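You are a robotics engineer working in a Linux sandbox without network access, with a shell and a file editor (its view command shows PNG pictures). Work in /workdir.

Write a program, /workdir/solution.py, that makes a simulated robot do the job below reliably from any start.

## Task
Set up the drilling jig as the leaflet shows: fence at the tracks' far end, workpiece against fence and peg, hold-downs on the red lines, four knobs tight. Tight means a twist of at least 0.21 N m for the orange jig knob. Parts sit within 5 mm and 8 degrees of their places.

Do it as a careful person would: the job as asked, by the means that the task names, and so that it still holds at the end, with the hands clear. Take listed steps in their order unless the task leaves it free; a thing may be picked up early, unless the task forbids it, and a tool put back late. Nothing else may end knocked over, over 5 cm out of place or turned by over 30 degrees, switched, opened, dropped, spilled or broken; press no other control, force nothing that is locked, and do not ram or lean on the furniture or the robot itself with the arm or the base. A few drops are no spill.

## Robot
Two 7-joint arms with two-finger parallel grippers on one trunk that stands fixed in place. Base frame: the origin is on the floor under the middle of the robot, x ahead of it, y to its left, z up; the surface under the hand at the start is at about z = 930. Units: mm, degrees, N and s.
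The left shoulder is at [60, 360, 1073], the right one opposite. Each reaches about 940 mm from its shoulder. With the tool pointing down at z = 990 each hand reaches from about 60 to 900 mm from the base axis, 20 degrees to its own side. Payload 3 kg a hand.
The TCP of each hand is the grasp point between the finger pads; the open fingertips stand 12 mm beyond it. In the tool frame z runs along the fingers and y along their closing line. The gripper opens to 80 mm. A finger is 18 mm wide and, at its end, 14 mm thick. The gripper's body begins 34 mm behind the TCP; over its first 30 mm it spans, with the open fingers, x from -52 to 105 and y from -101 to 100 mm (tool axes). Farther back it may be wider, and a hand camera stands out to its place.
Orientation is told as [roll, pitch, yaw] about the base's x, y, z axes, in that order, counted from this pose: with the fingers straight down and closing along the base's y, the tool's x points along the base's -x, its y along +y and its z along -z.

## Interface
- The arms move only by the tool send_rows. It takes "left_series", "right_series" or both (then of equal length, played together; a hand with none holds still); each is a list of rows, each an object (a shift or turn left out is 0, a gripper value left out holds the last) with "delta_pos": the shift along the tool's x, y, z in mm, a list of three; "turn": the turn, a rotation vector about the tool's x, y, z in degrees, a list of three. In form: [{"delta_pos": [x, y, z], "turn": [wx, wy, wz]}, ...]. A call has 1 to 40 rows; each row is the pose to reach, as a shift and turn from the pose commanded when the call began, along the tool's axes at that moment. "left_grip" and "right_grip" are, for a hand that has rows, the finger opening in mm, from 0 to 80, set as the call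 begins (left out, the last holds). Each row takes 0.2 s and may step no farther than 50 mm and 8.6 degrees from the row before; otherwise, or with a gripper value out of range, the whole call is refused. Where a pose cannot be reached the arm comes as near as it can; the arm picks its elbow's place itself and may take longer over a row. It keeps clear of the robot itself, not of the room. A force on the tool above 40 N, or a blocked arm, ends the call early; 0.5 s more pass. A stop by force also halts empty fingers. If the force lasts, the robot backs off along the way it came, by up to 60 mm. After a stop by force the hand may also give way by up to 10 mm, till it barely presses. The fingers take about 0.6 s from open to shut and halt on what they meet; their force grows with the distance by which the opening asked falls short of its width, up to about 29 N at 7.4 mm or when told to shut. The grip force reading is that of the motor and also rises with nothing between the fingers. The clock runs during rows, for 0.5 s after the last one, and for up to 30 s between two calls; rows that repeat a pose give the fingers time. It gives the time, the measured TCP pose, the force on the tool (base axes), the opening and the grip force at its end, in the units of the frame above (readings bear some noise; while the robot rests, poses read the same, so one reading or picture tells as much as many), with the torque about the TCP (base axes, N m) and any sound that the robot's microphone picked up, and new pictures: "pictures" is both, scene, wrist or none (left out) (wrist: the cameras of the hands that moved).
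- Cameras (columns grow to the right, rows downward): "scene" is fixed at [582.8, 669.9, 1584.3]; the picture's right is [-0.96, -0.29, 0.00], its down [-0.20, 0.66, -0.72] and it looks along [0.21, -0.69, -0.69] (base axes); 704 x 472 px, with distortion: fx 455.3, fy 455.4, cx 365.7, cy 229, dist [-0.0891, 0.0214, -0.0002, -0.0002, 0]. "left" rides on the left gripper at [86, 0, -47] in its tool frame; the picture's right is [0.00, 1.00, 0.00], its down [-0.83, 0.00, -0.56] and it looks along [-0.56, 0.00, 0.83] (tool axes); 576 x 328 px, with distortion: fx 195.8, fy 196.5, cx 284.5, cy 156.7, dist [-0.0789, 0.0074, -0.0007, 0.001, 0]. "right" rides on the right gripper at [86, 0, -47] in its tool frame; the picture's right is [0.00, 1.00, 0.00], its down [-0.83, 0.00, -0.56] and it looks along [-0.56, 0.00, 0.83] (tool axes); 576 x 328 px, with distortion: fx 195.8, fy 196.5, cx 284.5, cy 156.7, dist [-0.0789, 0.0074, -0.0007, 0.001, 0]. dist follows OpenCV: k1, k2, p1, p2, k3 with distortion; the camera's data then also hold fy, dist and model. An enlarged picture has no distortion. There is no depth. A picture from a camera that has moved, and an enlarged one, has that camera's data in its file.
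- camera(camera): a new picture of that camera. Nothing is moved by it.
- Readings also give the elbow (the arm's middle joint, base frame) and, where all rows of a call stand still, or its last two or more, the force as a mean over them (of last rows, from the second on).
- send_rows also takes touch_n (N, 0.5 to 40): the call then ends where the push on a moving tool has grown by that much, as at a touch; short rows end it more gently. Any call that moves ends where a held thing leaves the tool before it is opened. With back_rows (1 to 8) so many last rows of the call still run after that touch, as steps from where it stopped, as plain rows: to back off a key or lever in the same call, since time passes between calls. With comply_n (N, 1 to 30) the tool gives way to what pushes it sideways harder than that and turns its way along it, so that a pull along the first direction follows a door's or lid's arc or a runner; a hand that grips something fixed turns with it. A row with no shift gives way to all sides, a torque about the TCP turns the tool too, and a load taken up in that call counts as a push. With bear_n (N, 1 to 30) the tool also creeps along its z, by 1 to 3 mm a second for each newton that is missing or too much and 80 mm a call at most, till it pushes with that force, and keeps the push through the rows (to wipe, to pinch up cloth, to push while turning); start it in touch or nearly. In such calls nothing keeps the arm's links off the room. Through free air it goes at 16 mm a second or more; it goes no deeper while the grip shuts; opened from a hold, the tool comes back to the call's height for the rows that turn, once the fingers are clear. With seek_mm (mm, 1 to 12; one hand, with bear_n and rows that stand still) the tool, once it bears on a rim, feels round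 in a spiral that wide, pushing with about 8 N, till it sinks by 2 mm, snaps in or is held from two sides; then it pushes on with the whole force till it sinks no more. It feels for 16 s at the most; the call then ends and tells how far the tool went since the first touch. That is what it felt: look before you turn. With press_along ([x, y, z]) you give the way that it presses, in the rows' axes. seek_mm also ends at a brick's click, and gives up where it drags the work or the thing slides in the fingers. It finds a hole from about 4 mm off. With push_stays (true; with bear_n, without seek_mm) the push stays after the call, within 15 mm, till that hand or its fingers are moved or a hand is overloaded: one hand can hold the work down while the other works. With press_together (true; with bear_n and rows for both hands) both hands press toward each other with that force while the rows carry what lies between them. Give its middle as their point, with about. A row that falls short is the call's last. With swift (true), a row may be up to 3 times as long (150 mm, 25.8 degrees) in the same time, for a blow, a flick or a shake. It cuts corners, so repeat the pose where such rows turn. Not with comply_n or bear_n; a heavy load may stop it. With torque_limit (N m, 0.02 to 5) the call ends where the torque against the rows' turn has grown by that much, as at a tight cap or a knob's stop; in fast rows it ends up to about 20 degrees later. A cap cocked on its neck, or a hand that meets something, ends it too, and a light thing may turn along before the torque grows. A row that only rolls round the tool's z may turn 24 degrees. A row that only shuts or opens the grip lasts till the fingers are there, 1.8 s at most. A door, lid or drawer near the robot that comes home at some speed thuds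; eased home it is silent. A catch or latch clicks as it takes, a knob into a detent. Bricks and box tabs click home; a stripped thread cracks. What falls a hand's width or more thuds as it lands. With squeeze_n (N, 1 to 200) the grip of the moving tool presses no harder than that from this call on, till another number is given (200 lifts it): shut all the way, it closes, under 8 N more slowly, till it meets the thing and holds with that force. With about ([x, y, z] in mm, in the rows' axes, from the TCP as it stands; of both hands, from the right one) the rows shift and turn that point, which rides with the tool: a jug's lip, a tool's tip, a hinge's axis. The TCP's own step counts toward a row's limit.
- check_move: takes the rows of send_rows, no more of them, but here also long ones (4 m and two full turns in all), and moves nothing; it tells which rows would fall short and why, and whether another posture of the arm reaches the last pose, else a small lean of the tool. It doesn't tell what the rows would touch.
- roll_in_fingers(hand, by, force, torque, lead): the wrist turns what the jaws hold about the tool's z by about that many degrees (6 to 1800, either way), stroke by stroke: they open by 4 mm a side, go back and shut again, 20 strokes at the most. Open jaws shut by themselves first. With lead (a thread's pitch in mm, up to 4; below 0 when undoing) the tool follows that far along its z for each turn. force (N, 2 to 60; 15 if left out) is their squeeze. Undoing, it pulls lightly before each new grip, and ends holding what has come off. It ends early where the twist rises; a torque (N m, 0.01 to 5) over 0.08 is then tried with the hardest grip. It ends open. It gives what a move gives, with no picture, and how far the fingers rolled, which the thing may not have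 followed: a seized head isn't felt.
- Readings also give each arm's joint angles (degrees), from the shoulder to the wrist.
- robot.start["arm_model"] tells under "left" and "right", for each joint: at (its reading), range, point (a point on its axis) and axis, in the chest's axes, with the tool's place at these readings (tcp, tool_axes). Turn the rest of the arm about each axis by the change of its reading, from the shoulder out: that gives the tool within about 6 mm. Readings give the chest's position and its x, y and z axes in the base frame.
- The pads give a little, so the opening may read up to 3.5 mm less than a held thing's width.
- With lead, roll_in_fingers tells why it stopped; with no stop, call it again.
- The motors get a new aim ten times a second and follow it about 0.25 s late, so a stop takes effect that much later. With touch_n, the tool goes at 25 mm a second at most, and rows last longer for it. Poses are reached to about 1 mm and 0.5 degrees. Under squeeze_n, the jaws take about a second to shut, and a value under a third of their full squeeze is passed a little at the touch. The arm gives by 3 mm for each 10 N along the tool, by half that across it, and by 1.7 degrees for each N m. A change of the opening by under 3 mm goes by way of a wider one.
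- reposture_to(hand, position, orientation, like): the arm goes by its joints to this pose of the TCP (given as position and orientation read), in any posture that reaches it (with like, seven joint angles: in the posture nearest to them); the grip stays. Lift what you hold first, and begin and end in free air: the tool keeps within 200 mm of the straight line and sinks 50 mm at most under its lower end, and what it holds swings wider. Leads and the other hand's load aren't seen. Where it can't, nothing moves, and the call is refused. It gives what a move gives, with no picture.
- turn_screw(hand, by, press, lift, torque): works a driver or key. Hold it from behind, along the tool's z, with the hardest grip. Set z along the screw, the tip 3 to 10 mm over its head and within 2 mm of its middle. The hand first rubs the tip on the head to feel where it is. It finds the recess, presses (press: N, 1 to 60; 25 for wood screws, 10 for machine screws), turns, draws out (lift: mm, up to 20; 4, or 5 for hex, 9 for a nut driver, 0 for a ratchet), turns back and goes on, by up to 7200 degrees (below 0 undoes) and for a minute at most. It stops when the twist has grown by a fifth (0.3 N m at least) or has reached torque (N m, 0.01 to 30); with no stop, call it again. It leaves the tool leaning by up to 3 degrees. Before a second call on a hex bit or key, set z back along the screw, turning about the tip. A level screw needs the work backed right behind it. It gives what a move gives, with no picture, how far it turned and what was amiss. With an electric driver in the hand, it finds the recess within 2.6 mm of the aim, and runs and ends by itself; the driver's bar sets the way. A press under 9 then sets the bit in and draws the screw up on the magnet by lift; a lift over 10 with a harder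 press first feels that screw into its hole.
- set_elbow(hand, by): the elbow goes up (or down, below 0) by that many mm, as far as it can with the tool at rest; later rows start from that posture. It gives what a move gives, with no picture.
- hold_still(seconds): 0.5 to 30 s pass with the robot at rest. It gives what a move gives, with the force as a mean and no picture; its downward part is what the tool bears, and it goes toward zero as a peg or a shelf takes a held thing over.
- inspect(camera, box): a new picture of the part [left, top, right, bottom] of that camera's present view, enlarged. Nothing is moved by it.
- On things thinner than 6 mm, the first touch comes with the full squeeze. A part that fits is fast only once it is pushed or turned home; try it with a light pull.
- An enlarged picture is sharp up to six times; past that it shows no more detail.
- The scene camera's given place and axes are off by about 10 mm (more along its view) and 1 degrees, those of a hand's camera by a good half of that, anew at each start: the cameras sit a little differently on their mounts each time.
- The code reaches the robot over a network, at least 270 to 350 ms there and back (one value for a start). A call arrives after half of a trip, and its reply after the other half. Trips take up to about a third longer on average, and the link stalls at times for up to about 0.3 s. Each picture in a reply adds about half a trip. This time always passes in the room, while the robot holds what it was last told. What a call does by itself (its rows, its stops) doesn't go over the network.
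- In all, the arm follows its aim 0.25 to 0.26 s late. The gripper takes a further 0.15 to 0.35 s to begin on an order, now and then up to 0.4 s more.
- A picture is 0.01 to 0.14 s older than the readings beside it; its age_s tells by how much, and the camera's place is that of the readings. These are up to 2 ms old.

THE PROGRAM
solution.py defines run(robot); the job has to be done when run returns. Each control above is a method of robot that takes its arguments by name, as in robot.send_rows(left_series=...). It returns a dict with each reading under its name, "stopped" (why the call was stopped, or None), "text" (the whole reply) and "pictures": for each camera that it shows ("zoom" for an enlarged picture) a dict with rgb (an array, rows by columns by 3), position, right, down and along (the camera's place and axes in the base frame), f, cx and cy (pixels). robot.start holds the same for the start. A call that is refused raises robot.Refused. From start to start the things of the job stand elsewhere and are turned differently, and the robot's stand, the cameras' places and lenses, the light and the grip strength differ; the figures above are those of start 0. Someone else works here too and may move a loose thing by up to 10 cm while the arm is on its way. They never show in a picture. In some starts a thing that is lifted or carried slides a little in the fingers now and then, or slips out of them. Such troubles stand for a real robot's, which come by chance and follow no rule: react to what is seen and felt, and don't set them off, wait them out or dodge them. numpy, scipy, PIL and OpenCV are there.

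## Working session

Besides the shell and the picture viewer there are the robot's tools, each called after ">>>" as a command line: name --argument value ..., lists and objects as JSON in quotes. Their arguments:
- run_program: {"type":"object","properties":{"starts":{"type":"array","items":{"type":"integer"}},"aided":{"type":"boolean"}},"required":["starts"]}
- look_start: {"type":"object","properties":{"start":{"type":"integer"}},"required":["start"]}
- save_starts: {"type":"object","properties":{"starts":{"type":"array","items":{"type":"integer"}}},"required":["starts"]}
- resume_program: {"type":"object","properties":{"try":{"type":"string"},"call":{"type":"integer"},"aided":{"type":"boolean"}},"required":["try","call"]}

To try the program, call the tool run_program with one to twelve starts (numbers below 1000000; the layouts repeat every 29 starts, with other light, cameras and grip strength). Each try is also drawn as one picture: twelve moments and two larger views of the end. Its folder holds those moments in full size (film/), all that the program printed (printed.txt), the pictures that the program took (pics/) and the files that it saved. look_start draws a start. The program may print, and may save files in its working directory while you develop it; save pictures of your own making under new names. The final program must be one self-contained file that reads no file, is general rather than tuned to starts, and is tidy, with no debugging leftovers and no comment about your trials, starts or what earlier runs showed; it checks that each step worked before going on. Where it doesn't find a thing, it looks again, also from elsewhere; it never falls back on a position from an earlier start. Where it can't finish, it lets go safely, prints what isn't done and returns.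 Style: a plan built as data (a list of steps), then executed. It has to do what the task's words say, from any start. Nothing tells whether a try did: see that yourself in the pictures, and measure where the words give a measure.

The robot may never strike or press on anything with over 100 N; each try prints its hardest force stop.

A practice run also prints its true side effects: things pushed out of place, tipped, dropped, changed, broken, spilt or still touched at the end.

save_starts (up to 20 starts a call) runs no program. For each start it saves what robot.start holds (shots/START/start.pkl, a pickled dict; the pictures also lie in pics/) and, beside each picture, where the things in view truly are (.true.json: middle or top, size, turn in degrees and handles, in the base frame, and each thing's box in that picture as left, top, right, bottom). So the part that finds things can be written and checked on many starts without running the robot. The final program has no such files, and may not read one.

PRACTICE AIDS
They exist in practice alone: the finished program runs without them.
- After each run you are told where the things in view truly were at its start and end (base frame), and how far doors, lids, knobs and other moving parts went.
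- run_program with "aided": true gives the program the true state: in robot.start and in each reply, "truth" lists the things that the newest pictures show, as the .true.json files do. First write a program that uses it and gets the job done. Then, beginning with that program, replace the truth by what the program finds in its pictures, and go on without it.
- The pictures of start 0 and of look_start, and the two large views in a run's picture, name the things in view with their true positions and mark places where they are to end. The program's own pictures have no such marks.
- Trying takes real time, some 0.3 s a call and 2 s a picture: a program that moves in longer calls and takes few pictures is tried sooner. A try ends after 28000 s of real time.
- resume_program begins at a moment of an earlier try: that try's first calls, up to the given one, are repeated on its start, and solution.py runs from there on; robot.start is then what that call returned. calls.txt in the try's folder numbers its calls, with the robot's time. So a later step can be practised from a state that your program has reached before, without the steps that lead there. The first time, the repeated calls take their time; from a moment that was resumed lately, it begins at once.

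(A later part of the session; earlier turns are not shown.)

```bash
cd /workdir && python3 dev/fin.py 024 2>&1 | tail -30; cat dev/lg.sh; cat dev/hooks.py; awk '/=== STEP 16/{f=1} f' runs/024_start108/log.txt | cut -c1-220 | head -230
```

```text
024_start102 T [0. 0.] 0.0 P(0,1 z980) F(0,0 0°) W(0,1 0°) H(-1,0 1°) H(-1,1 -1°) K(0,0) K(0,0) K(-1,0) K(-1,0)
024_start103 T [ 1. -1.] 0.0 P(0,0 z980) F(-2,-2 0°) W(-2,0 0°) H(1,-1 0°) H(-2,0 -1°) K(0,-1) K(-2,-1) K(1,-1) K(-1,-1)
024_start104 T [ 0. -1.] 0.0 P(0,1 z980) F(0,-1 0°) W(-2,1 1°) H(0,-1 0°) H(1,0 1°) K(0,0) K(0,0) K(0,0) K(0,0)
024_start105 T [0. 0.] 0.0 P(1,1 z980) F(0,0 0°) W(0,1 0°) H(1,-1 0°) H(4,1 -5°) K(0,0) K(0,0) K(1,0) K(2,0)
024_start107 T [-1. -1.] 0.0 P(0,1 z980) F(0,-1 -1°) W(0,1 0°) H(0,0 0°) H(-2,1 -1°) K(0,0) K(-2,0) K(0,0) K(-2,0)
024_start108 T [-1. -5.] 0.0 P(1,0 z981) F(0,-1 -1°) W(-2,0 -1°) H(11,-1 -3°) H(-2,-1 1°) K(0,-1) K(0,-1) K(13,-1) K(-1,-1)
024_start109 T [-1. -3.] 0.0 P(-1,2 z980) F(0,1 0°) W(0,1 0°) H(0,0 1°) H(1,1 1°) K(0,1) K(0,1) K(0,1) K(2,1)
024_start114 T [ 0. -2.] 0.0 P(-1,1 z980) F(-2,1 0°) W(-2,1 0°) H(-1,1 2°) H(-1,0 0°) K(-2,0) K(0,0) K(-1,0) K(0,0)
024_start93 T [0. 0.] 0.0 P(0,1 z980) F(0,1 0°) W(-2,0 0°) H(2,0 -1°) H(0,0 0°) K(0,0) K(0,0) K(1,0) K(0,0)
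024_start94 T [0. 0.] 0.0 P(0,1 z980) F(0,0 0°) W(0,1 0°) H(0,-1 2°) H(0,0 0°) K(0,0) K(0,0) K(-1,0) K(1,0)
024_start98 T [-1.  0.] 0.0 P(0,1 z980) F(0,0 0°) W(-2,1 0°) H(0,0 1°) H(1,1 0°) K(0,0) K(0,0) K(1,0) K(1,0)
024_start99 T [-2.  0.] 0.0 P(0,1 z980) F(0,1 0°) W(0,1 0°) H(2,-1 6°) H(0,0 1°) K(0,0) K(0,0) K(1,0) K(0,0)
#!/bin/bash
# lg.sh RUN 'from pattern' [lines] [width]
sed -n "/$2/,\$p" /workdir/runs/$1/log.txt | sed 's/ M \[[^]]*\]//; s/ q \[[^]]*\]//; s/left_grip/g/; s/right_grip/g/; s/ (left hand)//; s/ (right hand)//; s/ true yaw / ty /' | grep -v "^\[[0-9]* [0-9]*s\]   [lr] 1  \[" | cut -c1-${4:-190} | head -${3:-60}


# ---- DEV HOOKS
import pickle, time, traceback, copy, os
np.set_printoptions(precision=2, suppress=True, linewidth=200)
NM={'stop peg':'peg','walnut jig fence':'fence','cherry workpiece':'work','hold-down arm':'hold','track bolt':'bolt','orange jig knob':'knob','drill table':'table'}
LIMIT = 2400
class Rec:
    """Records the calls."""
    def __init__(s, robot, n=0):
        s.robot, s.start, s.Refused, s.n, s.clock, s.truth = robot, robot.start, robot.Refused, n, 0, []
        s.f = open('replies.pkl', 'wb'); pickle.dump(('start', {}, robot.start), s.f); s.log = open('log.txt', 'w'); s.t0=time.time()
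    def say(s, *a):
        print(f'[{s.n} {s.clock:.0f}s]', *a, file=s.log, flush=True)
    def __getattr__(s, name):
        if name.startswith('__'): raise AttributeError(name)
        def call(**k):
            if s.clock > LIMIT: raise RuntimeError('dev time limit')
            try: r = getattr(s.robot, name)(**k)
            except s.Refused as e:
                s.say('REFUSED', name, e); pickle.dump((name, k, str(e)), s.f); s.n += 1; raise
            s.n += 1; s.clock = r.get('clock', s.clock); s.last = r
            if 'truth' in r: s.truth = r['truth']['things'] if isinstance(r['truth'], dict) else r['truth']
            q = dict(r); q['pictures'] = {c: {**p, 'rgb': None} for c, p in r.get('pictures', {}).items()}
            pickle.dump((name, k, q), s.f); s.f.flush()
            if name == 'send_rows':
                h = 'left' if 'left_series' in k else 'right'
                o = {a: b for a, b in k.items() if 'series' not in a}
                s.say(' ', h[0], len(k[h + '_series']), o or '', r[h + '_position'], r[h + '_orientation'], 'F', r[h + '_force'], 'M', r[h + '_moment'], 'g', r[h + '_finger_gap'], 'q', [round(v) for v in r[h+'_joint angles']], (r['stopped'] or '').replace('the force on the tool changed by as much as was asked','TOUCH').split('; the commanded')[0][:170], r.get('sound', ''))
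            elif name in ('set_elbow', 'reposture_to'): s.say('  ', name, k['hand'], r[k['hand']+'_position'], r[k['hand']+'_elbow'], [round(v) for v in r[k['hand']+'_joint angles']], r['stopped'])
            elif name == 'check_move' and 'fall short' in r['text']: s.say('  check', r['text'][:200])
            return r
        return call
R = None
def err(kind, pose):
    c = apply(pose, KINDS[kind].shape.middle[None])[0] if kind != 'table' else place_of(pose) - 18 * Z
    t = [t for t in R.truth if NM.get(t['name']) == kind]
    out = f'{c.round(1)} yaw {heading(pose[:,0]):.1f} tilt {np.degrees(np.arccos(np.clip(pose[2,2],-1,1))):.1f}'
    if t:
        t = min(t, key=lambda t: np.linalg.norm(c - t['centre'])); out += f" ERR {(c - t['centre']).round(1)} true yaw {t['yaw']} tilt {t['tilt']}"
    return out
def hook(owner, name, after):
    f = getattr(owner, name) if owner else globals()[name]
    def g(*a, **k):
        r = f(*a, **k); after(r, *a, **k); return r
    if owner: setattr(owner, name, g)
    else: globals()[name] = g
_vi = View.__init__
def _view_init(s, picture, hand):
    _vi(s, picture, hand); s.n = R.n if R else 0
View.__init__ = _view_init
def _vstate(s):
    d = dict(s.__dict__); d['maps'] = {}; d['light'] = (s.light - 12).astype(np.uint8); d['colour'] = None; return d
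def _vset(s, d):
    s.__dict__.update(d); s.light = s.light.astype(np.float32) + 12; s.colour = np.log(s.light) @ OPPONENTS
def dump(cell, name):
    def vw(v): return dict(_vstate(v), hand=v.hand.side, gripper=None, gap=0)
    hands = {k: {a: b for a, b in h.__dict__.items() if a not in ('robot', 'load')} for k, h in cell.hands.items()}
    things = [(t.kind, t.pose, [vw(v) for v in t.views], t.score) for t in cell.things]
    fitted = {k: cell.things.index(t) for k, t in cell.fitted.items()}
    pickle.dump(dict(n=R.n, hands=hands, things=things, fitted=fitted, drawn=cell.table_drawn, table=cell.table, board=cell.board[1]), open(name, 'wb'))
def restore(robot, name):
    D = pickle.load(open(name, 'rb')); cell = Cell.__new__(Cell); cell.hands = {}
    for k, d in D['hands'].items():
        h = cell.hands[k] = Hand.__new__(Hand); h.__dict__.update(d); h.robot = robot; h.load = None
    def vw(d):
        v = View.__new__(View); _vset(v, d); v.hand = cell.hands[d['hand']]; v.gripper = gripper_shape(80); return v
    cell.things = [Thing(k, p, [vw(v) for v in vs], s) for k, p, vs, s in D['things']]
    cell.fitted = {k: cell.things[i] for k, i in D['fitted'].items()}
    cell.last_lost = cell.last_grip = None; cell.failed_grips = []; cell.refusal = robot.Refused; cell.calibrated = True; cell.table_drawn = D.get('drawn', False); cell.table = D['board']; cell.anchor_board(); cell.table = D['table']
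    return cell, D['n']
hook(None, 'locate', lambda r, kind, views, *a: R and R.say('locate', kind, [v.n for v in views], f'{r[1]:.2f}', r[0] is not None and err(kind, r[0])))
hook(Cell, 'find_table', lambda r, c: R.say('table', err('table', c.table)))
hook(Cell, 'feel_table', lambda r, c, h: R.say('felt', r))
hook(None, 'calibrate', lambda r, *a: R.say('calibrate', err('table', r[0]), np.array(r[1])))
hook(Cell, 'refit_table', lambda r, c, v: R.say('refit', v.n, err('table', c.table)))
hook(Cell, 'relocate', lambda r, c, t, *a, **k: R.say('relocate', r, t.kind, f'{t.score:.2f}', err(t.kind, t.pose)))
hook(Cell, 'measure', lambda r, c, t, *a: R.say('measure', r, t.kind, t.views and t.views[0].n, f'{t.score:.2f}', err(t.kind, t.pose), 'rel', place_of(inverse(c.table) @ t.pose)))
_cl = Cell.check_load
def _check_load(c, h):
    before = h.held; R.say('load before', h.load.kind, err(h.load.kind, h.at @ before)); r = _cl(c, h)
    R.say('load', h.load.kind, 'slid', difference(before, h.held), err(h.load.kind, h.at @ h.held)); return r
Cell.check_load = _check_load
hook(Cell, 'confirm', lambda r, c, t, h: R.say('confirm', t.kind, err(t.kind, t.pose)))
_pick = pick
def pick(cell, thing, m):
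    R.say('PICK', thing.kind, m.hand.name, f'cost {m.cost:.1f} lean {lean_of(m.start@m.grip):.0f}>{lean_of(m.goal@m.grip):.0f} final {m.final} tcp', place_of(m.grip)); _pick(cell, thing, m)
hook(None, 'lower', lambda r, *a: R.say('lower left', round(r, 2)))
hook(None, 'release', lambda r, *a: R.say('released'))
_push = push
def push(cell, thing, point, way, travel, *a):
    R.say('PUSH', thing.kind, way, round(travel, 1)); return _push(cell, thing, point, way, travel, *a)
hook(None, 'set_aside', lambda r, c, t: R.say('ASIDE', r, t.kind, t.middle))
hook(KnobJob, 'best_stroke', lambda r, j: R.say('STROKE', r[0].name, r[2:], 'lean', round(lean_of(r[1]))))
_ti = Trouble.__init__
def _tinit(s, *a):
    _ti(s, *a); R and R.say('TROUBLE', *a)
Trouble.__init__ = _tinit
[826 1647s] === STEP 16 left clamp knob
[828 1649s]   r 2  [730.0, -60.6, 1055.6] [0.1, -0.1, 107.3] F [0.2, -0.2, 0.0] M [-0.01, 0.02, 0.01] g 42.2 q [12, 38, 18, 68, -11, 76, -78]  
[829 1654s]   r 15 {'right_grip': 80.0} [702.9, 134.2, 1072.2] [-0.1, 14.9, -162.6] F [-0.1, -0.1, 0.2] M [0.0, -0.02, 0.01] g 80.1 q [23, 49, 29, 53, -29, 69, -149]  
[831 1654s] refit 831 [710.4  40.  960.1] yaw 0.1 tilt 0.1 ERR [ 0.4 -0.   0.1] true yaw -90.0 tilt 0
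[831 1654s] measure True bolt 830 0.77 [729.8 139.8 991.5] yaw 176.1 tilt 0.0 ERR [-1.2 -0.2 -0.5] true yaw 91.0 tilt 0 rel [ 19.71  99.77 -10.64]
[833 1662s]   r 18 {'right_grip': 80.0} [587.8, -365.8, 1007.1] [-0.2, 15.0, 126.5] F [0.2, -0.2, 1.1] M [0.02, 0.01, 0.0] g 80.1 q [-12, -2, 14, 134, -18, 41, -112]  
[834 1662s] locate knob [834] 0.78 [ 598.9 -385.2  941.1] yaw 36.5 tilt 0.0 ERR [-0.1 -0.2  0.1] true yaw -24.0 tilt 0
[834 1662s] locate knob [834, 72] 0.74 [ 598.9 -385.5  942.2] yaw 36.5 tilt 0.5 ERR [-0.1 -0.5  1.2] true yaw -24.0 tilt 0
[834 1662s] relocate True knob 0.78 [ 598.9 -385.5  942.2] yaw 36.5 tilt 0.5 ERR [-0.1 -0.5  1.2] true yaw -24.0 tilt 0
[835 1662s] PICK knob right cost 8.3 lean 30>30 final True tcp [-0.   -3.5  21.56]
[837 1670s]   r 10 {'right_grip': 42.8} [602.4, -388.3, 981.4] [0.3, -30.2, 126.6] F [0.0, -1.2, 0.1] M [0.0, 0.03, 0.01] g 42.9 q [-19, 18, 10, 108, 18, 78, -143]  
[838 1670s] confirm knob [ 599.1 -385.5  942.2] yaw 36.6 tilt 0.5 ERR [ 0.1 -0.5  1.2] true yaw -24.0 tilt 0
[839 1674s]   r 8 {'touch_n': 5} [601.9, -388.6, 951.0] [0.3, -30.1, 126.5] F [-0.5, 0.4, 0.0] M [0.02, 0.01, -0.04] g 42.9 q [-19, 20, 10, 109, 18, 74, -144]  
[840 1675s]   r 1  [602.2, -388.6, 952.2] [0.3, -30.1, 126.5] F [0.4, 0.3, 0.7] M [0.01, 0.03, 0.0] g 42.9 q [-19, 20, 10, 109, 18, 74, -144]  
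[841 1676s]   r 1  [600.6, -388.3, 953.4] [0.3, -30.1, 126.5] F [0.1, 0.2, 0.1] M [-0.03, 0.03, 0.01] g 42.9 q [-19, 20, 10, 110, 18, 74, -144]  
[842 1678s]   r 1 {'right_grip': 0.0} [600.6, -388.4, 953.0] [0.9, -30.1, 126.2] F [-0.1, 0.0, -0.4] M [0.0, 0.01, 0.01] g 29.6 q [-19, 20, 10, 109, 17, 75, -143]  
[843 1679s]   r 4 {'touch_n': 9} [600.8, -388.5, 959.2] [0.9, -30.1, 126.2] F [-0.5, -0.7, -0.5] M [0.03, -0.01, -0.02] g 29.6 q [-19, 19, 10, 109, 17, 75, -143]  
[845 1685s]   r 20  [728.4, 137.1, 1048.9] [0.5, -30.1, 90.1] F [-0.9, -0.1, 0.1] M [0.0, -0.03, -0.04] g 29.6 q [23, 53, 17, 50, 13, 63, -63]  
[845 1685s] load before knob [ 728.3  140.3 1038.1] yaw 0.4 tilt 0.5 ERR [0.3 0.3 1.1] true yaw -60.0 tilt 0
[846 1685s] load knob slid [-0. -0. -0.  0. -0.  0.] [ 728.3  140.3 1038.1] yaw 0.4 tilt 0.5 ERR [ 0.3 -0.7  1.1] true yaw -60.0 tilt 0
[847 1687s]   r 3 {'touch_n': 8} [729.3, 136.2, 1041.0] [0.5, -30.1, 90.1] F [-0.1, -0.1, 0.7] M [0.0, 0.0, -0.02] g 29.6 q [23, 53, 17, 51, 14, 62, -63]  
[848 1688s]   r 1  [730.8, 137.0, 1041.2] [0.5, -30.0, 90.1] F [0.2, -0.1, -1.1] M [-0.02, 0.0, -0.03] g 29.6 q [23, 54, 17, 49, 13, 63, -63]  
[849 1690s]   r 1  [729.6, 136.5, 1041.6] [0.1, -29.6, 89.8] F [0.0, -0.1, 0.0] M [0.0, 0.0, 0.0] g 29.6 q [23, 53, 17, 51, 13, 62, -62]  
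[850 1692s]   r 7 {'touch_n': 2.5} [729.3, 136.4, 1039.1] [0.1, -29.7, 89.8] F [0.1, 0.5, 0.9] M [0.05, -0.01, -0.01] g 29.6 q [23, 52, 17, 51, 13, 62, -63] stopped in row 6 (right hand): TOUCH 
[850 1692s] lower left 1.5
[851 1695s]   r 13 {'swift': False} [725.9, 140.0, 1038.7] [0.1, -30.0, 0.0] F [1.2, 1.1, -0.2] M [0.15, -0.09, 0.03] g 29.6 q [55, 47, -24, 65, -3, 47, 43]  
[852 1697s]   r 4 {'touch_n': 3.5} [726.0, 140.1, 1039.0] [0.0, -29.9, 0.1] F [-0.9, 0.5, -1.1] M [0.06, 0.04, 0.0] g 29.6 q [55, 47, -24, 65, -3, 48, 43] stopped in row 4 (right hand): TOUCH 
[853 1698s]   r 1  [726.0, 139.6, 1039.0] [0.5, -29.8, -0.5] F [1.8, 1.5, 0.1] M [0.11, -0.07, 0.07] g 29.6 q [55, 47, -24, 65, -2, 47, 43]  
[854 1699s]   r 1 {'right_grip': 42.6} [726.1, 139.3, 1039.0] [0.6, -29.8, -0.5] F [0.0, 0.1, -0.4] M [0.04, -0.01, 0.0] g 42.6 q [55, 47, -24, 65, -2, 47, 43]  
[854 1699s] released
[856 1706s]   r 23  [398.7, -419.2, 1119.4] [0.2, 0.0, 0.0] F [-0.5, 0.1, 0.6] M [-0.03, 0.01, -0.01] g 42.6 q [35, -49, -36, 146, -27, 79, 16]  
[857 1707s]    set_elbow right [398.7, -418.7, 1119.9] [-82.2, -405.5, 1365.7] [9, -40, -16, 147, -11, 73, 0] None
[859 1712s]   l 16 {'left_grip': 80.0} [735.4, 140.1, 1084.1] [0.1, 0.0, 0.2] F [-0.4, 0.2, 0.0] M [-0.01, 0.01, 0.0] g 79.7 q [-1, 33, 27, 74, -15, 77, 26]  
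[861 1712s] refit 861 [715.4  39.2 960.1] yaw 0.1 tilt 0.1 ERR [ 5.4 -0.8  0.1] true yaw -90.0 tilt 0
[861 1712s] measure True knob 860 0.90 [ 729.   139.3 1027.5] yaw -89.7 tilt 0.0 ERR [ 0.  -0.7  0.5] true yaw -150.0 tilt 0 rel [ 13.78 100.1   38.49]
[861 1712s] STROKE left (240, 0) lean 0
[863 1719s]   l 12 {'left_grip': 42.8} [727.6, 137.4, 1064.9] [0.1, -0.1, 60.6] F [0.7, 0.1, 0.0] M [-0.02, 0.01, -0.04] g 42.7 q [4, 30, 20, 78, -10, 73, 84]  
[865 1722s]   l 8 {'touch_n': 5} [728.9, 136.6, 1035.8] [0.1, -0.1, 60.5] F [0.6, -0.2, -0.1] M [0.04, -0.02, -0.03] g 42.7 q [4, 31, 19, 81, -11, 70, 85]  
[866 1723s]   l 1  [728.6, 138.9, 1034.8] [0.1, -0.1, 60.5] F [0.0, 0.2, 0.2] M [-0.02, -0.02, 0.0] g 42.7 q [4, 31, 19, 82, -10, 69, 84]  
[867 1724s]   l 1 {'left_grip': 0.0} [728.5, 138.7, 1034.8] [0.1, -0.1, 60.5] F [-1.0, 0.5, -0.1] M [0.03, 0.0, 0.01] g 29.5 q [4, 31, 19, 81, -10, 69, 84]  
[868 1728s]   l 13 {'touch_n': 4} [734.2, 139.4, 1034.7] [0.1, 0.2, 60.5] F [-1.0, -3.1, -0.1] M [-0.1, 0.07, 0.01] g 29.5 q [4, 32, 19, 80, -10, 70, 84]  
[869 1732s]   l 16 {'swift': True, 'torque_limit': 0.15} [735.2, 139.4, 1034.2] [0.0, 0.1, -180.0] F [0.5, 0.4, -0.1] M [0.05, -0.03, 0.04] g 29.5 q [-20, 44, 56, 78, -36, 76, -144]  
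[870 1736s]   l 11 {'swift': True, 'left_grip': 42.8} [734.1, 139.6, 1034.3] [-0.2, -0.1, 60.8] F [1.0, 1.4, 0.8] M [-0.06, 0.03, -0.01] g 42.7 q [3, 32, 20, 80, -11, 69, 85]  
[871 1740s]   l 16 {'swift': True, 'torque_limit': 0.15, 'left_grip': 0.0} [735.7, 140.7, 1033.3] [0.3, 0.1, -179.9] F [-0.5, 2.3, 0.4] M [0.13, 0.03, -0.02] g 29.5 q [-20, 44, 56, 78, -36, 76, -144]  
[872 1744s]   l 11 {'swift': True, 'left_grip': 42.8} [734.3, 139.8, 1032.3] [-0.1, -0.2, 60.2] F [-0.2, -1.2, -0.5] M [0.01, -0.02, 0.02] g 42.8 q [4, 32, 19, 80, -11, 69, 84]  
[873 1748s]   l 16 {'swift': True, 'torque_limit': 0.15, 'left_grip': 0.0} [735.5, 140.0, 1032.4] [0.2, -0.2, 180.0] F [0.6, -1.4, -0.1] M [-0.05, 0.01, 0.03] g 29.9 q [-20, 44, 56, 78, -36, 76, -144]  
[874 1752s]   l 11 {'swift': True, 'left_grip': 42.8} [735.0, 140.7, 1032.5] [-0.2, 0.0, 60.7] F [0.7, 0.8, -1.2] M [0.0, -0.02, -0.02] g 42.8 q [3, 32, 20, 80, -11, 69, 85]  
[875 1756s]   l 16 {'swift': True, 'torque_limit': 0.15, 'left_grip': 0.0} [735.9, 139.8, 1031.6] [0.3, 0.2, -179.9] F [-1.0, -1.8, -0.2] M [-0.08, 0.02, 0.05] g 29.6 q [-20, 44, 56, 78, -36, 76, -144]  
< truncated lines 162-239 >
...932s]   l 2  [741.0, 139.7, 1056.7] [-0.5, 0.5, 11.1] F [-0.1, -0.6, -1.5] M [-0.03, 0.04, -0.03] g 42.7 q [9, 32, 12, 75, -6, 73, 32]  
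[962 1934s]   l 4 {'left_grip': 80.0} [750.0, 142.0, 1080.9] [-0.3, 0.0, 11.1] F [0.5, -0.6, 0.2] M [-0.02, 0.02, -0.02] g 79.9 q [10, 34, 12, 69, -6, 77, 32]  
[964 1934s] refit 964 [730.4  39.7 960.1] yaw 0.1 tilt 0.1 ERR [20.4 -0.3  0.1] true yaw -90.0 tilt 0
[964 1934s] measure True knob 963 0.83 [ 741.1  139.7 1021. ] yaw -138.6 tilt 0.0 ERR [ 0.1 -0.3  0. ] true yaw 161.0 tilt 0 rel [ 10.7  100.05  32.  ]
[964 1934s] STROKE left (240, 0) lean 10
[966 1941s]   l 12 {'left_grip': 42.8} [740.8, 140.8, 1058.5] [0.1, 9.9, 71.6] F [0.1, -0.7, -1.0] M [0.02, 0.01, 0.0] g 42.7 q [12, 32, 5, 75, 7, 74, 85]  
[968 1944s]   l 8 {'touch_n': 5} [741.1, 140.4, 1028.5] [0.1, 9.9, 71.5] F [0.4, -0.2, 0.3] M [0.01, 0.0, 0.02] g 42.7 q [12, 33, 5, 78, 8, 70, 85]  
[969 1946s]   l 1 {'left_grip': 0.0} [740.8, 140.5, 1028.6] [0.1, 9.9, 71.5] F [1.1, -0.6, 1.1] M [0.02, 0.05, 0.02] g 29.7 q [12, 33, 5, 78, 8, 70, 85]  
[970 1950s]   l 11 {'swift': True, 'left_grip': 42.8} [740.1, 139.2, 1029.0] [0.4, 10.1, -168.8] F [0.7, 1.3, 0.3] M [0.0, 0.02, 0.01] g 42.7 q [-12, 33, 39, 89, -29, 59, -134]  
[971 1952s]   l 6 {'swift': True, 'left_grip': 0.0} [740.8, 139.2, 1028.9] [0.1, 10.1, -93.3] F [-2.9, 2.2, 0.2] M [0.14, 0.06, -0.07] g 29.7 q [4, 37, 24, 74, -24, 77, -63]  
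[972 1954s]   l 19 {'touch_n': 4} [741.0, 139.2, 1028.9] [0.1, 10.1, -93.1] F [-1.1, 1.1, 0.4] M [-0.01, -0.03, 0.0] g 29.7 q [4, 37, 24, 74, -24, 77, -63] stopped in row 5 (left hand): TOUCH 
[973 1956s]   l 6 {'swift': True, 'torque_limit': 0.15} [740.8, 139.6, 1028.8] [0.3, 10.0, -169.1] F [-2.9, 1.6, 0.5] M [-0.02, 0.06, 0.09] g 29.7 q [-11, 32, 37, 89, -28, 59, -135]  
[974 1960s]   l 11 {'swift': True, 'left_grip': 42.8} [741.2, 140.7, 1028.3] [-0.3, 10.4, 71.1] F [-1.1, -0.5, 0.2] M [0.02, -0.03, -0.03] g 42.6 q [12, 33, 4, 78, 9, 70, 84]  
[975 1962s]   l 16 {'swift': True, 'torque_limit': 0.15, 'left_grip': 0.0} [741.7, 140.8, 1028.2] [-0.3, 10.4, 67.7] F [0.1, -0.7, 0.2] M [0.03, 0.01, 0.03] g 29.6 q [12, 33, 5, 77, 8, 70, 81] stopped in row 3 (left hand
[976 1963s]   l 1 {'left_grip': 42.8} [741.7, 140.8, 1028.2] [-0.3, 10.4, 67.7] F [0.1, -0.3, 0.1] M [0.0, -0.01, 0.02] g 42.7 q [12, 33, 5, 77, 8, 70, 81]  
[978 1965s]   l 2  [741.8, 140.4, 1059.4] [-0.3, 10.4, 67.8] F [-0.1, 0.2, -1.4] M [0.0, 0.02, -0.04] g 42.7 q [12, 33, 4, 74, 8, 75, 81]  
[979 1967s]   l 4 {'left_grip': 80.0} [750.5, 163.3, 1076.6] [-0.1, 15.0, 67.8] F [-0.3, -0.3, 0.7] M [0.03, 0.01, -0.01] g 79.7 q [8, 34, 5, 69, 12, 79, 78]  
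[981 1967s] refit 981 [726.5  40.1 960.1] yaw 0.1 tilt 0.1 ERR [16.5  0.1  0.1] true yaw -90.0 tilt 0
[981 1967s] measure True knob 980 0.76 [ 741.5  140.2 1021.1] yaw -142.1 tilt 0.0 ERR [0.5 0.2 0.1] true yaw 158.0 tilt 0 rel [ 15.22 100.13  32.01]
[981 1967s] STROKE left (240, 0) lean 10
[983 1973s]   l 4 {'left_grip': 42.8} [741.1, 142.7, 1059.2] [0.1, 10.2, 67.9] F [0.0, 0.7, -0.7] M [-0.01, 0.0, 0.01] g 42.9 q [12, 33, 4, 74, 8, 75, 81]  
[985 1976s]   l 8 {'touch_n': 5} [741.5, 140.7, 1028.3] [0.1, 10.2, 67.9] F [0.0, 1.5, 0.3] M [0.03, 0.04, 0.0] g 42.9 q [12, 34, 4, 77, 8, 71, 81]  
[986 1978s]   l 1 {'left_grip': 0.0} [741.5, 140.5, 1029.1] [-0.1, 9.9, 67.8] F [-1.2, -0.2, 0.1] M [0.03, -0.06, 0.01] g 29.6 q [12, 33, 4, 77, 8, 71, 81]  
[987 1981s]   l 11 {'swift': True, 'left_grip': 42.8} [741.6, 139.9, 1028.4] [-0.1, 10.4, -172.7] F [-0.9, -0.3, 0.5] M [0.01, 0.04, 0.03] g 42.6 q [-11, 32, 38, 89, -29, 58, -138]  
[988 1983s]   l 6 {'swift': True, 'left_grip': 0.0} [741.8, 139.7, 1028.7] [0.1, 10.7, -96.8] F [-2.2, 1.9, 1.4] M [0.02, 0.12, -0.02] g 29.9 q [5, 37, 23, 74, -24, 76, -66]  
[989 1986s]   l 10 {'touch_n': 4} [742.3, 139.9, 1028.9] [-0.1, 10.6, -96.8] F [-0.8, 0.5, 0.5] M [-0.02, 0.02, -0.01] g 29.9 q [5, 37, 23, 74, -24, 76, -66] stopped in row 6 (left hand): TOUCH 
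[990 1988s]   l 6 {'swift': True, 'torque_limit': 0.15} [743.2, 139.9, 1028.8] [0.2, 11.0, -169.7] F [0.3, 1.5, -0.2] M [-0.04, 0.06, -0.11] g 29.9 q [-10, 32, 35, 89, -28, 58, -136] stopped in row 6 (left hand): the tor
[991 1989s]   l 1 {'left_grip': 42.8} [743.2, 139.9, 1028.9] [0.2, 11.0, -169.3] F [-0.5, -0.5, 1.0] M [-0.02, 0.0, 0.01] g 42.4 q [-9, 32, 35, 89, -28, 58, -135]  
[993 1991s]   l 2  [742.6, 140.5, 1059.3] [0.2, 11.0, -169.3] F [-0.1, -0.2, -0.3] M [0.0, -0.01, -0.02] g 42.4 q [-10, 30, 36, 87, -26, 61, -137]  
[994 1993s]   l 4 {'left_grip': 80.0} [717.9, 137.3, 1075.7] [0.0, 15.1, -169.3] F [0.2, 0.1, 0.0] M [-0.03, 0.02, 0.02] g 79.7 q [-11, 23, 37, 96, -26, 55, -134]  
[996 1993s] refit 996 [726.7  40.3 960.1] yaw 0.2 tilt 0.1 ERR [16.7  0.3  0.1] true yaw -90.0 tilt 0
[996 1993s] measure True knob 995 0.69 [ 742.5  140.1 1021. ] yaw -139.1 tilt 0.0 ERR [-0.5  0.1  0. ] true yaw 161.0 tilt 0 rel [15.99 99.77 32.  ]
[996 1993s] STROKE left (240, 0) lean 10
[998 2006s]   l 36 {'left_grip': 42.8} [742.3, 139.9, 1058.1] [0.0, 10.0, 71.6] F [0.0, -0.2, -0.2] M [-0.03, -0.01, -0.01] g 42.7 q [12, 32, 4, 74, 8, 74, 85]  
[1000 2009s]   l 8 {'touch_n': 5} [742.7, 140.6, 1028.8] [0.0, 10.0, 71.4] F [-0.3, -1.1, 0.2] M [-0.02, -0.04, -0.03] g 42.7 q [12, 33, 4, 77, 8, 70, 84]  
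[1001 2010s]   l 1 {'left_grip': 0.0} [742.6, 141.1, 1028.1] [-0.1, 10.0, 71.4] F [-0.6, -0.3, 0.3] M [0.01, -0.06, 0.0] g 30.3 q [12, 33, 4, 78, 8, 70, 84]  
[1002 2013s]   l 11 {'swift': True, 'left_grip': 42.8} [742.0, 138.4, 1028.9] [0.1, 10.1, -169.4] F [1.9, -2.4, 0.1] M [0.03, 0.0, 0.0] g 43.2 q [-11, 33, 38, 88, -29, 59, -135]  
[1003 2016s]   l 6 {'swift': True, 'left_grip': 0.0} [741.5, 135.1, 1029.3] [0.1, 9.8, -94.1] F [1.4, -5.2, 0.6] M [-0.17, -0.03, -0.08] g 29.7 q [4, 37, 23, 73, -24, 77, -64]  
[1004 2018s]   l 9 {'touch_n': 4} [741.7, 135.1, 1029.4] [-0.1, 9.9, -94.2] F [0.7, 0.0, -0.1] M [0.03, 0.01, 0.0] g 29.7 q [4, 37, 23, 73, -24, 77, -64] stopped in row 3 (left hand): TOUCH 
[1005 2020s]   l 6 {'swift': True, 'torque_limit': 0.15} [741.8, 134.6, 1028.9] [0.0, 10.2, -167.8] F [1.5, -0.5, -0.8] M [-0.01, 0.06, -0.11] g 29.7 q [-9, 32, 36, 88, -28, 59, -134] stopped in row 6 (left hand): the to
[1006 2021s]   l 1 {'left_grip': 42.8} [741.8, 134.6, 1028.9] [0.0, 10.2, -167.7] F [-0.5, -0.4, -0.3] M [-0.01, 0.0, 0.04] g 42.5 q [-9, 32, 36, 88, -28, 59, -133]  
[1008 2023s]   l 2  [741.6, 135.3, 1058.8] [0.0, 10.2, -167.7] F [-0.3, 1.1, -1.2] M [0.04, 0.0, -0.03] g 42.5 q [-9, 31, 37, 86, -27, 63, -134]  
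[1009 2025s]   l 4 {'left_grip': 80.0} [716.5, 130.8, 1076.2] [0.0, 14.9, -167.7] F [-0.3, 0.6, -0.4] M [0.02, -0.01, 0.02] g 79.7 q [-11, 23, 38, 95, -27, 56, -132]  
[1010 2027s]    set_elbow left [717.1, 130.6, 1076.8] [240.4, 319.5, 1342.4] [4, 20, 20, 95, -18, 54, -137] None
[1012 2027s] TROUBLE the table is not where it was
[1014 2035s]   l 26  [400.1, 417.6, 1120.7] [0.0, -0.2, 0.1] F [0.1, -0.4, 0.1] M [-0.01, 0.01, 0.01] g 79.7 q [-22, -40, 10, 147, 7, 72, -16]  
[1016 2037s]   r 4  [399.9, -421.5, 1119.4] [0.1, 0.0, 0.0] F [-0.2, -0.3, 0.1] M [-0.01, 0.01, -0.01] g 42.6 q [9, -40, -16, 147, -11, 72, 0]  
[1017 2038s]    set_elbow right [399.9, -421.1, 1119.7] [-73.0, -359.0, 1370.6] [-4, -39, -5, 147, -3, 72, -7] None
[1018 2040s]   l 1  [400.0, 417.9, 1120.6] [0.0, -0.1, 0.0] F [-0.1, -0.2, 0.2] M [0.02, 0.0, -0.01] g 79.7 q [-22, -40, 10, 147, 7, 72, -16]  
[1019 2041s]    reposture_to left [399.8, 419.9, 1120.1] [-69.2, 333.1, 1368.8] [-11, -39, 1, 147, 1, 71, -11] None
[1020 2042s]   r 1  [399.8, -421.4, 1119.8] [0.1, 0.0, 0.0] F [0.1, -0.4, 0.0] M [0.0, 0.03, -0.01] g 42.6 q [-4, -39, -5, 147, -3, 72, -7]  
[1021 2043s]    reposture_to right [400.2, -419.9, 1119.8] [-70.3, -337.9, 1368.6] [-10, -39, 0, 147, 0, 71, -10] None
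[1023 2047s]   l 14 {'left_grip': 80.0} [536.9, 78.7, 1132.3] [0.0, 0.4, 0.1] F [-0.4, 0.0, -0.5] M [-0.01, -0.01, -0.04] g 79.7 q [1, -1, 29, 110, 1, 71, 30]  
[1024 2047s] table [708.5  34.3 960.1] yaw -0.2 tilt 0.0 ERR [-0.5  0.3  0.1] true yaw -90.0 tilt 0
[1026 2052s]   l 10 {'left_grip': 80.0} [735.1, 130.1, 1080.6] [0.0, 0.4, 0.1] F [0.2, -0.1, -0.5] M [-0.01, 0.01, 0.01] g 79.7 q [3, 33, 22, 73, -12, 77, 25]  
[1028 2052s] refit 1028 [708.7  34.5 960.1] yaw -0.2 tilt 0.0 ERR [-0.3  0.5  0.1] true yaw -90.0 tilt 0
[1030 2061s]   l 28 {'left_grip': 80.0} [698.7, 128.9, 1074.8] [0.0, 15.1, -179.9] F [0.9, -0.2, -0.1] M [0.03, 0.01, -0.01] g 79.7 q [-25, 24, 52, 100, -31, 54, -141]  
[1031 2063s]    set_elbow left [698.8, 129.0, 1075.1] [237.6, 354.5, 1347.9] [-18, 21, 44, 101, -25, 52, -144] None
[1033 2063s] refit 1033 [709.1  34.5 960.1] yaw -0.2 tilt 0.0 ERR [0.1 0.5 0.1] true yaw -90.0 tilt 0
[1033 2063s] measure False knob [] 0.21 [ 724.7  129.7 1021. ] yaw -138.1 tilt 0.1 ERR [-17.3  -4.3   0. ] true yaw 162.0 tilt 0 rel [15.27 95.3  32.  ]
[1033 2063s] TROUBLE it is not where it was put
[1035 2072s]   l 28  [402.4, 421.2, 1122.2] [0.0, 0.3, 0.0] F [0.1, -0.3, 0.3] M [0.0, -0.02, 0.05] g 79.7 q [-46, -44, 29, 146, 20, 76, -29]  
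[1036 2073s]    set_elbow left [402.2, 421.4, 1122.0] [-48.0, 266.5, 1367.1] [-30, -40, 17, 146, 11, 73, -21] None
[1038 2081s]   r 28 {'right_grip': 80.0} [748.9, 4.3, 1116.6] [0.1, 25.0, 179.8] F [0.5, -0.2, 0.7] M [0.0, 0.0, -0.02] g 79.7 q [22, 31, 11, 76, -23, 54, -139]  
[1041 2088s]   r 28  [400.2, -422.0, 1119.7] [-0.2, 0.0, 0.0] F [-0.8, -1.3, -0.2] M [0.01, -0.01, -0.01] g 79.7 q [-10, -38, 0, 147, 0, 71, -10]  
[1043 2095s]   l 28 {'left_grip': 80.0} [518.3, 64.8, 1126.8] [0.0, 25.3, 179.6] F [-0.3, -0.6, 0.0] M [0.02, 0.0, 0.0] g 79.7 q [15, -13, 20, 131, -15, 41, -136]  
[1046 2100s]   l 14 {'left_grip': 80.0} [768.1, 323.0, 1129.1] [0.1, 25.3, 179.7] F [0.5, -0.3, -0.3] M [-0.03, 0.04, 0.0] g 79.7 q [1, 14, 3, 100, -3, 41, -175]  
[1049 2104s]   l 9 {'left_grip': 80.0} [578.6, 324.8, 1127.0] [0.1, 25.4, 179.8] F [-0.3, -0.4, -0.3] M [-0.01, -0.04, -0.02] g 79.7 q [-1, -18, 5, 139, 0, 34, -176]  
[1052 2111s]   l 28  [398.6, 419.3, 1119.3] [0.2, -0.2, -0.2] F [-0.4, -0.4, -0.2] M [-0.03, -0.05, 0.01] g 79.7 q [-39, -43, 24, 147, 17, 74, -26]  
[1053 2113s]    set_elbow left [398.7, 419.4, 1119.1] [-68.3, 313.0, 1372.3] [-16, -39, 6, 148, 3, 71, -13] None
[1055 2120s]   r 28 {'right_grip': 80.0} [768.4, -257.0, 1127.1] [0.4, 24.9, -179.8] F [-0.4, -0.1, 0.1] M [-0.03, 0.01, -0.02] g 79.7 q [13, 16, -5, 98, -4, 42, -169]  
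[1058 2124s]   r 9 {'right_grip': 80.0} [578.5, -255.5, 1127.5] [0.4, 25.0, -179.9] F [0.6, 0.3, -0.4] M [0.0, -0.02, -0.02] g 79.7 q [15, -16, -2, 136, -10, 36, -160]  
[1061 2131s]   r 28  [399.5, -419.7, 1119.7] [-0.3, 0.0, -0.2] F [-0.2, 1.0, -0.1] M [0.01, -0.02, 0.01] g 79.7 q [-24, -40, 12, 147, 7, 72, -17]  
[1063 2138s]   l 26 {'left_grip': 80.0} [641.5, 95.9, 1102.7] [7.1, 24.0, -163.4] F [0.4, -0.3, 0.5] M [0.0, -0.02, -0.03] g 79.7 q [17, 4, 9, 116, -18, 38, -127]  
[1065 2138s] locate knob [1065] 0.72 [ 741.3  134.4 1021. ] yaw 42.5 tilt 0.0 ERR [-0.7  0.4 -0. ] true yaw 162.0 tilt 0
[1067 2145s]   l 20 {'left_grip': 80.0} [737.5, 127.7, 1064.1] [-0.3, 0.2, -45.0] F [-0.5, -0.4, 0.6] M [0.02, 0.04, -0.04] g 79.7 q [20, 32, -2, 74, 1, 74, -27]  
[1069 2145s] refit 1069 [708.5  34.3 960.1] yaw 0.0 tilt 0.0 ERR [-0.5  0.3  0.1] true yaw -90.0 tilt 0
[1071 2150s]   l 12 {'left_grip': 80.0} [739.5, 138.7, 1064.0] [-0.3, 0.1, 15.1] F [0.3, 0.3, 0.3] M [0.0, -0.02, 0.0] g 79.7 q [25, 32, -10, 75, 6, 74, 30]  
[1073 2150s] refit 1073 [709.3  34.2 960.1] yaw -0.2 tilt 0.0 ERR [0.3 0.2 0.1] true yaw -90.0 tilt 0
[1073 2150s] measure False bolt [] 0.05 [729.2 133.9 991.4] yaw 175.8 tilt 0.1 ERR [-12.8  -0.1  -1.6] true yaw 87.0 tilt 0 rel [ 19.71  99.77 -10.64]
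[1075 2158s]   l 16  [399.4, 419.4, 1120.2] [0.0, 0.1, 0.2] F [0.5, -0.9, -0.1] M [0.03, 0.0, -0.02] g 79.7 q [14, -41, -20, 147, -14, 73, 3]  
[1076 2160s]    set_elbow left [399.6, 419.9, 1120.4] [-78.5, 401.7, 1365.3] [8, -40, -15, 147, -10, 73, 0] None
[1078 2168s]   r 33 {'right_grip': 80.0} [723.2, 121.4, 1087.8] [0.3, 15.0, -137.3] F [0.0, 0.0, 0.1] M [-0.02, 0.02, 0.01] g 79.7 q [23, 50, 26, 47, -20, 71, -181]  
[1079 2168s] locate knob [1079] 0.68 [ 741.5  134.4 1020.8] yaw 42.0 tilt 0.0 ERR [-0.5  0.4 -0.2] true yaw 162.0 tilt 0
[1079 2168s] locate knob [1079, 1065] 0.69 [ 741.5  134.4 1020.8] yaw 42.2 tilt 0.0 ERR [-0.5  0.4 -0.2] true yaw 162.0 tilt 0
[1079 2168s] relocate True knob 0.68 [ 741.5  134.4 1020.8] yaw 42.2 tilt 0.0 ERR [-0.5  0.4 -0.2] true yaw 162.0 tilt 0
[1080 2168s] PICK knob right cost 6.5 lean 30>30 final True tcp [-1.3   0.75 18.1 ]
[1082 2181s]   r 32 {'right_grip': 42.8} [739.9, 134.6, 1056.9] [-0.1, -29.9, 12.4] F [-0.2, 0.1, -0.4] M [0.01, 0.0, -0.01] g 42.6 q [46, 44, -12, 65, -6, 44, 30]  
[1083 2181s] confirm knob [ 741.7  134.4 1020.8] yaw 42.1 tilt 0.0 ERR [-0.3  0.4 -0.2] true yaw 162.0 tilt 0
[1084 2184s]   r 8 {'touch_n': 5} [740.0, 134.0, 1027.3] [-0.2, -29.9, 12.4] F [-0.4, 0.0, 0.0] M [0.04, -0.03, -0.03] g 42.6 q [46, 46, -12, 67, -7, 41, 31]  
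[1085 2186s]   r 1 {'right_grip': 0.0} [740.1, 134.0, 1027.1] [-0.2, -29.9, 12.4] F [0.4, -0.5, -0.4] M [0.02, -0.02, 0.02] g 29.7 q [46, 46, -12, 67, -7, 41, 31]  
[1086 2188s]   r 4 {'touch_n': 9} [740.2, 134.0, 1027.1] [-0.1, -29.9, 12.4] F [-1.5, 0.5, -0.3] M [-0.05, 0.03, -0.03] g 29.7 q [46, 46, -12, 67, -7, 41, 31] stopped in row 4 (right hand): TOUCH 
[1087 2190s]   r 1 {'right_grip': 42.7} [740.2, 134.0, 1027.4] [-0.1, -29.9, 12.4] F [0.2, -0.8, -0.1] M [0.02, 0.02, -0.01] g 42.7 q [46, 46, -12, 67, -7, 41, 31]  
[1087 2190s] released
[1087 2190s] TROUBLE the knob does not come up
[1089 2192s]   l 4  [399.5, 419.7, 1120.5] [0.0, 0.2, 0.2] F [0.8, -0.6, 1.2] M [-0.02, 0.0, 0.0] g 79.7 q [8, -40, -15, 147, -10, 73, 0]  
[1090 2194s]    set_elbow left [399.6, 419.5, 1120.4] [-74.9, 355.5, 1371.2] [-5, -39, -4, 147, -3, 72, -7] None
[1092 2200s]   r 23  [397.2, -419.1, 1120.3] [0.2, -0.3, 0.0] F [0.2, 0.3, -0.4] M [-0.02, 0.02, 0.0] g 42.7 q [22, -44, -26, 147, -19, 75, 8]  
[1093 2201s]    set_elbow right [397.7, -418.6, 1120.5] [-84.1, -393.9, 1369.1] [7, -41, -14, 148, -9, 72, -1] None
[1094 2202s]   l 1  [399.9, 419.9, 1120.0] [0.0, 0.2, 0.2] F [0.5, 0.0, -0.1] M [-0.04, 0.01, -0.04] g 79.7 q [-5, -39, -4, 147, -3, 72, -7]  
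[1095 2204s]    reposture_to left [399.8, 420.0, 1120.0] [-68.5, 334.9, 1373.0] [-11, -39, 0, 147, 0, 72, -10] None
[1096 2205s]   r 1  [397.6, -418.8, 1120.4] [0.1, -0.3, 0.0] F [0.9, 0.7, 0.8] M [0.03, 0.01, 0.0] g 42.7 q [7, -41, -14, 148, -9, 72, -1]  
[1097 2206s]    reposture_to right [400.0, -420.1, 1119.7] [-68.5, -335.4, 1371.3] [-10, -39, 0, 147, 0, 71, -10] None
[1099 2210s]   l 14 {'left_grip': 80.0} [519.9, 74.4, 1132.6] [-0.1, -0.1, -0.2] F [-0.4, 0.7, 2.0] M [0.01, -0.01, 0.01] g 79.7 q [2, -4, 29, 113, 2, 70, 30]  
[1100 2210s] table [709.   35.  960.1] yaw 0.2 tilt 0.0 ERR [-0.   1.   0.1] true yaw -90.0 tilt 0
```

```bash
cd /workdir/dev && cat rp.py; grep -a "refit" ../runs/024_start108/log.txt | cut -c1-140 | tail -32
```

```text
"""Offline access to a recorded run."""
import sys,glob,pickle,os,numpy as np
from PIL import Image
src=''.join(open(f).read() for f in sorted(glob.glob('/workdir/src/[a-z]_*.py')))+open('/workdir/dev/hooks.py').read()
open('/workdir/dev/_all.py','w').write(src)
exec(compile(src,'/workdir/dev/_all.py','exec'))
class Run:
    class Refused(Exception): pass
    def __init__(s,name):
        s.dir=f'/workdir/runs/{name}'; f=open(s.dir+'/replies.pkl','rb'); s.calls=[]
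        while True:
            try: s.calls.append(pickle.load(f))
            except EOFError: break
        s.start=s.calls[0][2]; s.n0=s.start.get('n0',0); z=sorted(glob.glob(s.dir+'/pics/*_zoom.png'),key=lambda f:int(os.path.basename(f).split('_')[0]))
        ins=[i for i,c in enumerate(s.calls) if c[0]=='inspect' and not isinstance(c[2],str)]
        s.files=dict(zip(ins,z)) if not s.n0 else dict(zip(ins[::-1],z[::-1])); s.n=s.n0; s.clock=0; s.truth=[]; s.quiet=False
    def reply(s,n):
        i=n-s.n0; name,k,r=s.calls[i]
        if i in s.files: r=dict(r,pictures=dict(zoom=dict(r['pictures']['zoom'],rgb=np.array(Image.open(s.files[i]).convert('RGB')))))
        return name,k,r
    def rgb(s,n): return s.reply(n)[2]['pictures']['zoom']['rgb']
    def truth_at(s,n):
        for i in range(n-s.n0,-1,-1):
            r=s.calls[i][2]
            if isinstance(r,dict) and 'truth' in r: return r['truth']['things'] if isinstance(r['truth'],dict) else r['truth']
        return []
    def view(s,n,cell):
        name,k,r=s.reply(n); h=[h for h in cell.hands.values() if h.name==k['camera']][0]
        for i in range(n-s.n0,-1,-1):
            if isinstance(s.calls[i][2],dict) and h.name+'_position' in s.calls[i][2]: h.read(s.calls[i][2]); break
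        v=View(r['pictures']['zoom'],h); v.n=n; v.rgb=r['pictures']['zoom']['rgb']; v.box=k['box']; s.truth=s.truth_at(n); return v
    def say(s,*a):
        if not s.quiet: print(f'[{s.n}]',*a)
    def __getattr__(s,name):
        if name.startswith('__'): raise AttributeError(name)
        def call(**k):
            s.n+=1; nm,kk,r=s.reply(s.n); assert nm==name,(s.n,nm,name)
            if isinstance(r,str): raise s.Refused(r)
            s.truth=s.truth_at(s.n); return r
        return call
def use(name,state=None):
    global R
    R=Run(name)
    if state is None: return R
    cell,R.n=restore(R,f'{R.dir}/{state}.pkl'); return R,cell
def draw(v,items,k=1,others=(),text=''):
    im=cv2.resize((v.light-12).astype(np.uint8),None,fx=k,fy=k,interpolation=cv2.INTER_CUBIC)
    for sh,p in items:
        o=v.outline(sh,p,others)
        for u,w,t in zip(o.pixels,o.weight,o.tones): cv2.circle(im,tuple((((u+.5)*k-.5)*16).round().astype(int).tolist()),16,(0,255,0) if t else (255,255,0),-1,cv2.LINE_AA,4)
    cv2.putText(im,text,(4,16),0,.55,(255,0,255),2)
    return im
def mont(ims,cols,out='/workdir/pics/a.png',k=1):
    ims=[cv2.resize(i,None,fx=k,fy=k,interpolation=cv2.INTER_AREA) if k!=1 else i for i in ims]
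    w=max(i.shape[1] for i in ims); h=max(i.shape[0] for i in ims); M=np.zeros((h*((len(ims)+cols-1)//cols),w*cols,3),np.uint8)
    for j,i in enumerate(ims): M[j//cols*h:j//cols*h+i.shape[0],j%cols*w:j%cols*w+i.shape[1]]=i if i.ndim==3 else i[...,None]
    Image.fromarray(M).save(out)
if __name__=='__main__':
    r=Run(sys.argv[1]); ims=[]
    for n in sys.argv[3:]:
        im=r.rgb(int(n)).copy(); cv2.putText(im,n,(4,16),0,.6,(255,0,255),2); ims.append(im)
    mont(ims,int(sys.argv[2]),k=1 if int(sys.argv[2])<3 else .8)
[669 1308s] refit 669 [709.9  39.4 960.1] yaw 0.1 tilt 0.1 ERR [-0.1 -0.6  0.1] true yaw -90.0 tilt 0
[673 1314s] refit 673 [710.8  39.7 960.1] yaw 0.1 tilt 0.1 ERR [ 0.8 -0.3  0.1] true yaw -90.0 tilt 0
[724 1425s] refit 724 [710.4  39.7 960.1] yaw 0.1 tilt 0.1 ERR [ 0.4 -0.3  0.1] true yaw -90.0 tilt 0
[728 1430s] refit 728 [709.6  39.7 960.1] yaw 0.1 tilt 0.1 ERR [-0.4 -0.3  0.1] true yaw -90.0 tilt 0
[753 1482s] refit 753 [709.9  39.6 960.1] yaw 0.1 tilt 0.1 ERR [-0.1 -0.4  0.1] true yaw -90.0 tilt 0
[757 1486s] refit 757 [710.8  39.8 960.1] yaw -0.0 tilt 0.1 ERR [ 0.8 -0.2  0.1] true yaw -90.0 tilt 0
[783 1534s] refit 783 [709.5  40.  960.1] yaw -0.0 tilt 0.1 ERR [-0.5 -0.   0.1] true yaw -90.0 tilt 0
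[810 1616s] refit 810 [709.5  39.7 960.1] yaw 0.1 tilt 0.1 ERR [-0.5 -0.3  0.1] true yaw -90.0 tilt 0
[831 1654s] refit 831 [710.4  40.  960.1] yaw 0.1 tilt 0.1 ERR [ 0.4 -0.   0.1] true yaw -90.0 tilt 0
[861 1712s] refit 861 [715.4  39.2 960.1] yaw 0.1 tilt 0.1 ERR [ 5.4 -0.8  0.1] true yaw -90.0 tilt 0
[890 1795s] refit 890 [710.5  39.5 960.1] yaw 0.1 tilt 0.1 ERR [ 0.5 -0.5  0.1] true yaw -90.0 tilt 0
[909 1834s] refit 909 [715.5  39.7 960.1] yaw 0.1 tilt 0.1 ERR [ 5.5 -0.3  0.1] true yaw -90.0 tilt 0
[928 1867s] refit 928 [720.4  39.8 960.1] yaw 0.1 tilt 0.1 ERR [10.4 -0.2  0.1] true yaw -90.0 tilt 0
[946 1901s] refit 946 [725.5  39.7 960.1] yaw 0.0 tilt 0.1 ERR [15.5 -0.3  0.1] true yaw -90.0 tilt 0
[964 1934s] refit 964 [730.4  39.7 960.1] yaw 0.1 tilt 0.1 ERR [20.4 -0.3  0.1] true yaw -90.0 tilt 0
[981 1967s] refit 981 [726.5  40.1 960.1] yaw 0.1 tilt 0.1 ERR [16.5  0.1  0.1] true yaw -90.0 tilt 0
[996 1993s] refit 996 [726.7  40.3 960.1] yaw 0.2 tilt 0.1 ERR [16.7  0.3  0.1] true yaw -90.0 tilt 0
[1028 2052s] refit 1028 [708.7  34.5 960.1] yaw -0.2 tilt 0.0 ERR [-0.3  0.5  0.1] true yaw -90.0 tilt 0
[1033 2063s] refit 1033 [709.1  34.5 960.1] yaw -0.2 tilt 0.0 ERR [0.1 0.5 0.1] true yaw -90.0 tilt 0
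[1069 2145s] refit 1069 [708.5  34.3 960.1] yaw 0.0 tilt 0.0 ERR [-0.5  0.3  0.1] true yaw -90.0 tilt 0
[1073 2150s] refit 1073 [709.3  34.2 960.1] yaw -0.2 tilt 0.0 ERR [0.3 0.2 0.1] true yaw -90.0 tilt 0
[1104 2215s] refit 1104 [713.9  34.3 960.1] yaw -0.2 tilt 0.0 ERR [4.9 0.3 0.1] true yaw -90.0 tilt 0
[1108 2221s] refit 1108 [708.5  34.3 960.1] yaw -0.2 tilt 0.0 ERR [-0.5  0.3  0.1] true yaw -90.0 tilt 0
[1126 2254s] refit 1126 [708.6  34.1 960.1] yaw -0.0 tilt 0.0 ERR [-0.4  0.1  0.1] true yaw -90.0 tilt 0
[1130 2259s] refit 1130 [709.2  34.4 960.1] yaw -0.2 tilt 0.0 ERR [0.2 0.4 0.1] true yaw -90.0 tilt 0
[1156 2300s] refit 1156 [708.5  34.3 960.1] yaw -0.4 tilt 0.0 ERR [-0.5  0.3  0.1] true yaw -90.0 tilt 0
[1176 2357s] refit 1176 [709.2  34.4 960.1] yaw -0.1 tilt 0.0 ERR [0.2 0.4 0.1] true yaw -90.0 tilt 0
[1182 2370s] refit 1182 [709.6  34.4 960.1] yaw -0.1 tilt 0.0 ERR [0.6 0.4 0.1] true yaw -90.0 tilt 0
[1211 2430s] refit 1211 [709.2  34.4 960.1] yaw -0.3 tilt 0.0 ERR [0.2 0.4 0.1] true yaw -90.0 tilt 0
[1216 2440s] refit 1216 [709.6  34.5 960.1] yaw -0.1 tilt 0.0 ERR [0.6 0.5 0.1] true yaw -90.0 tilt 0
[1237 2490s] refit 1237 [709.2  34.3 960.1] yaw -0.2 tilt 0.0 ERR [ 0.2 -0.7  0.1] true yaw -90.0 tilt 0
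[1244 2506s] refit 1244 [714.2  34.  960.1] yaw -0.3 tilt 0.0 ERR [ 5.2 -1.   0.1] true yaw -90.0 tilt 0
```

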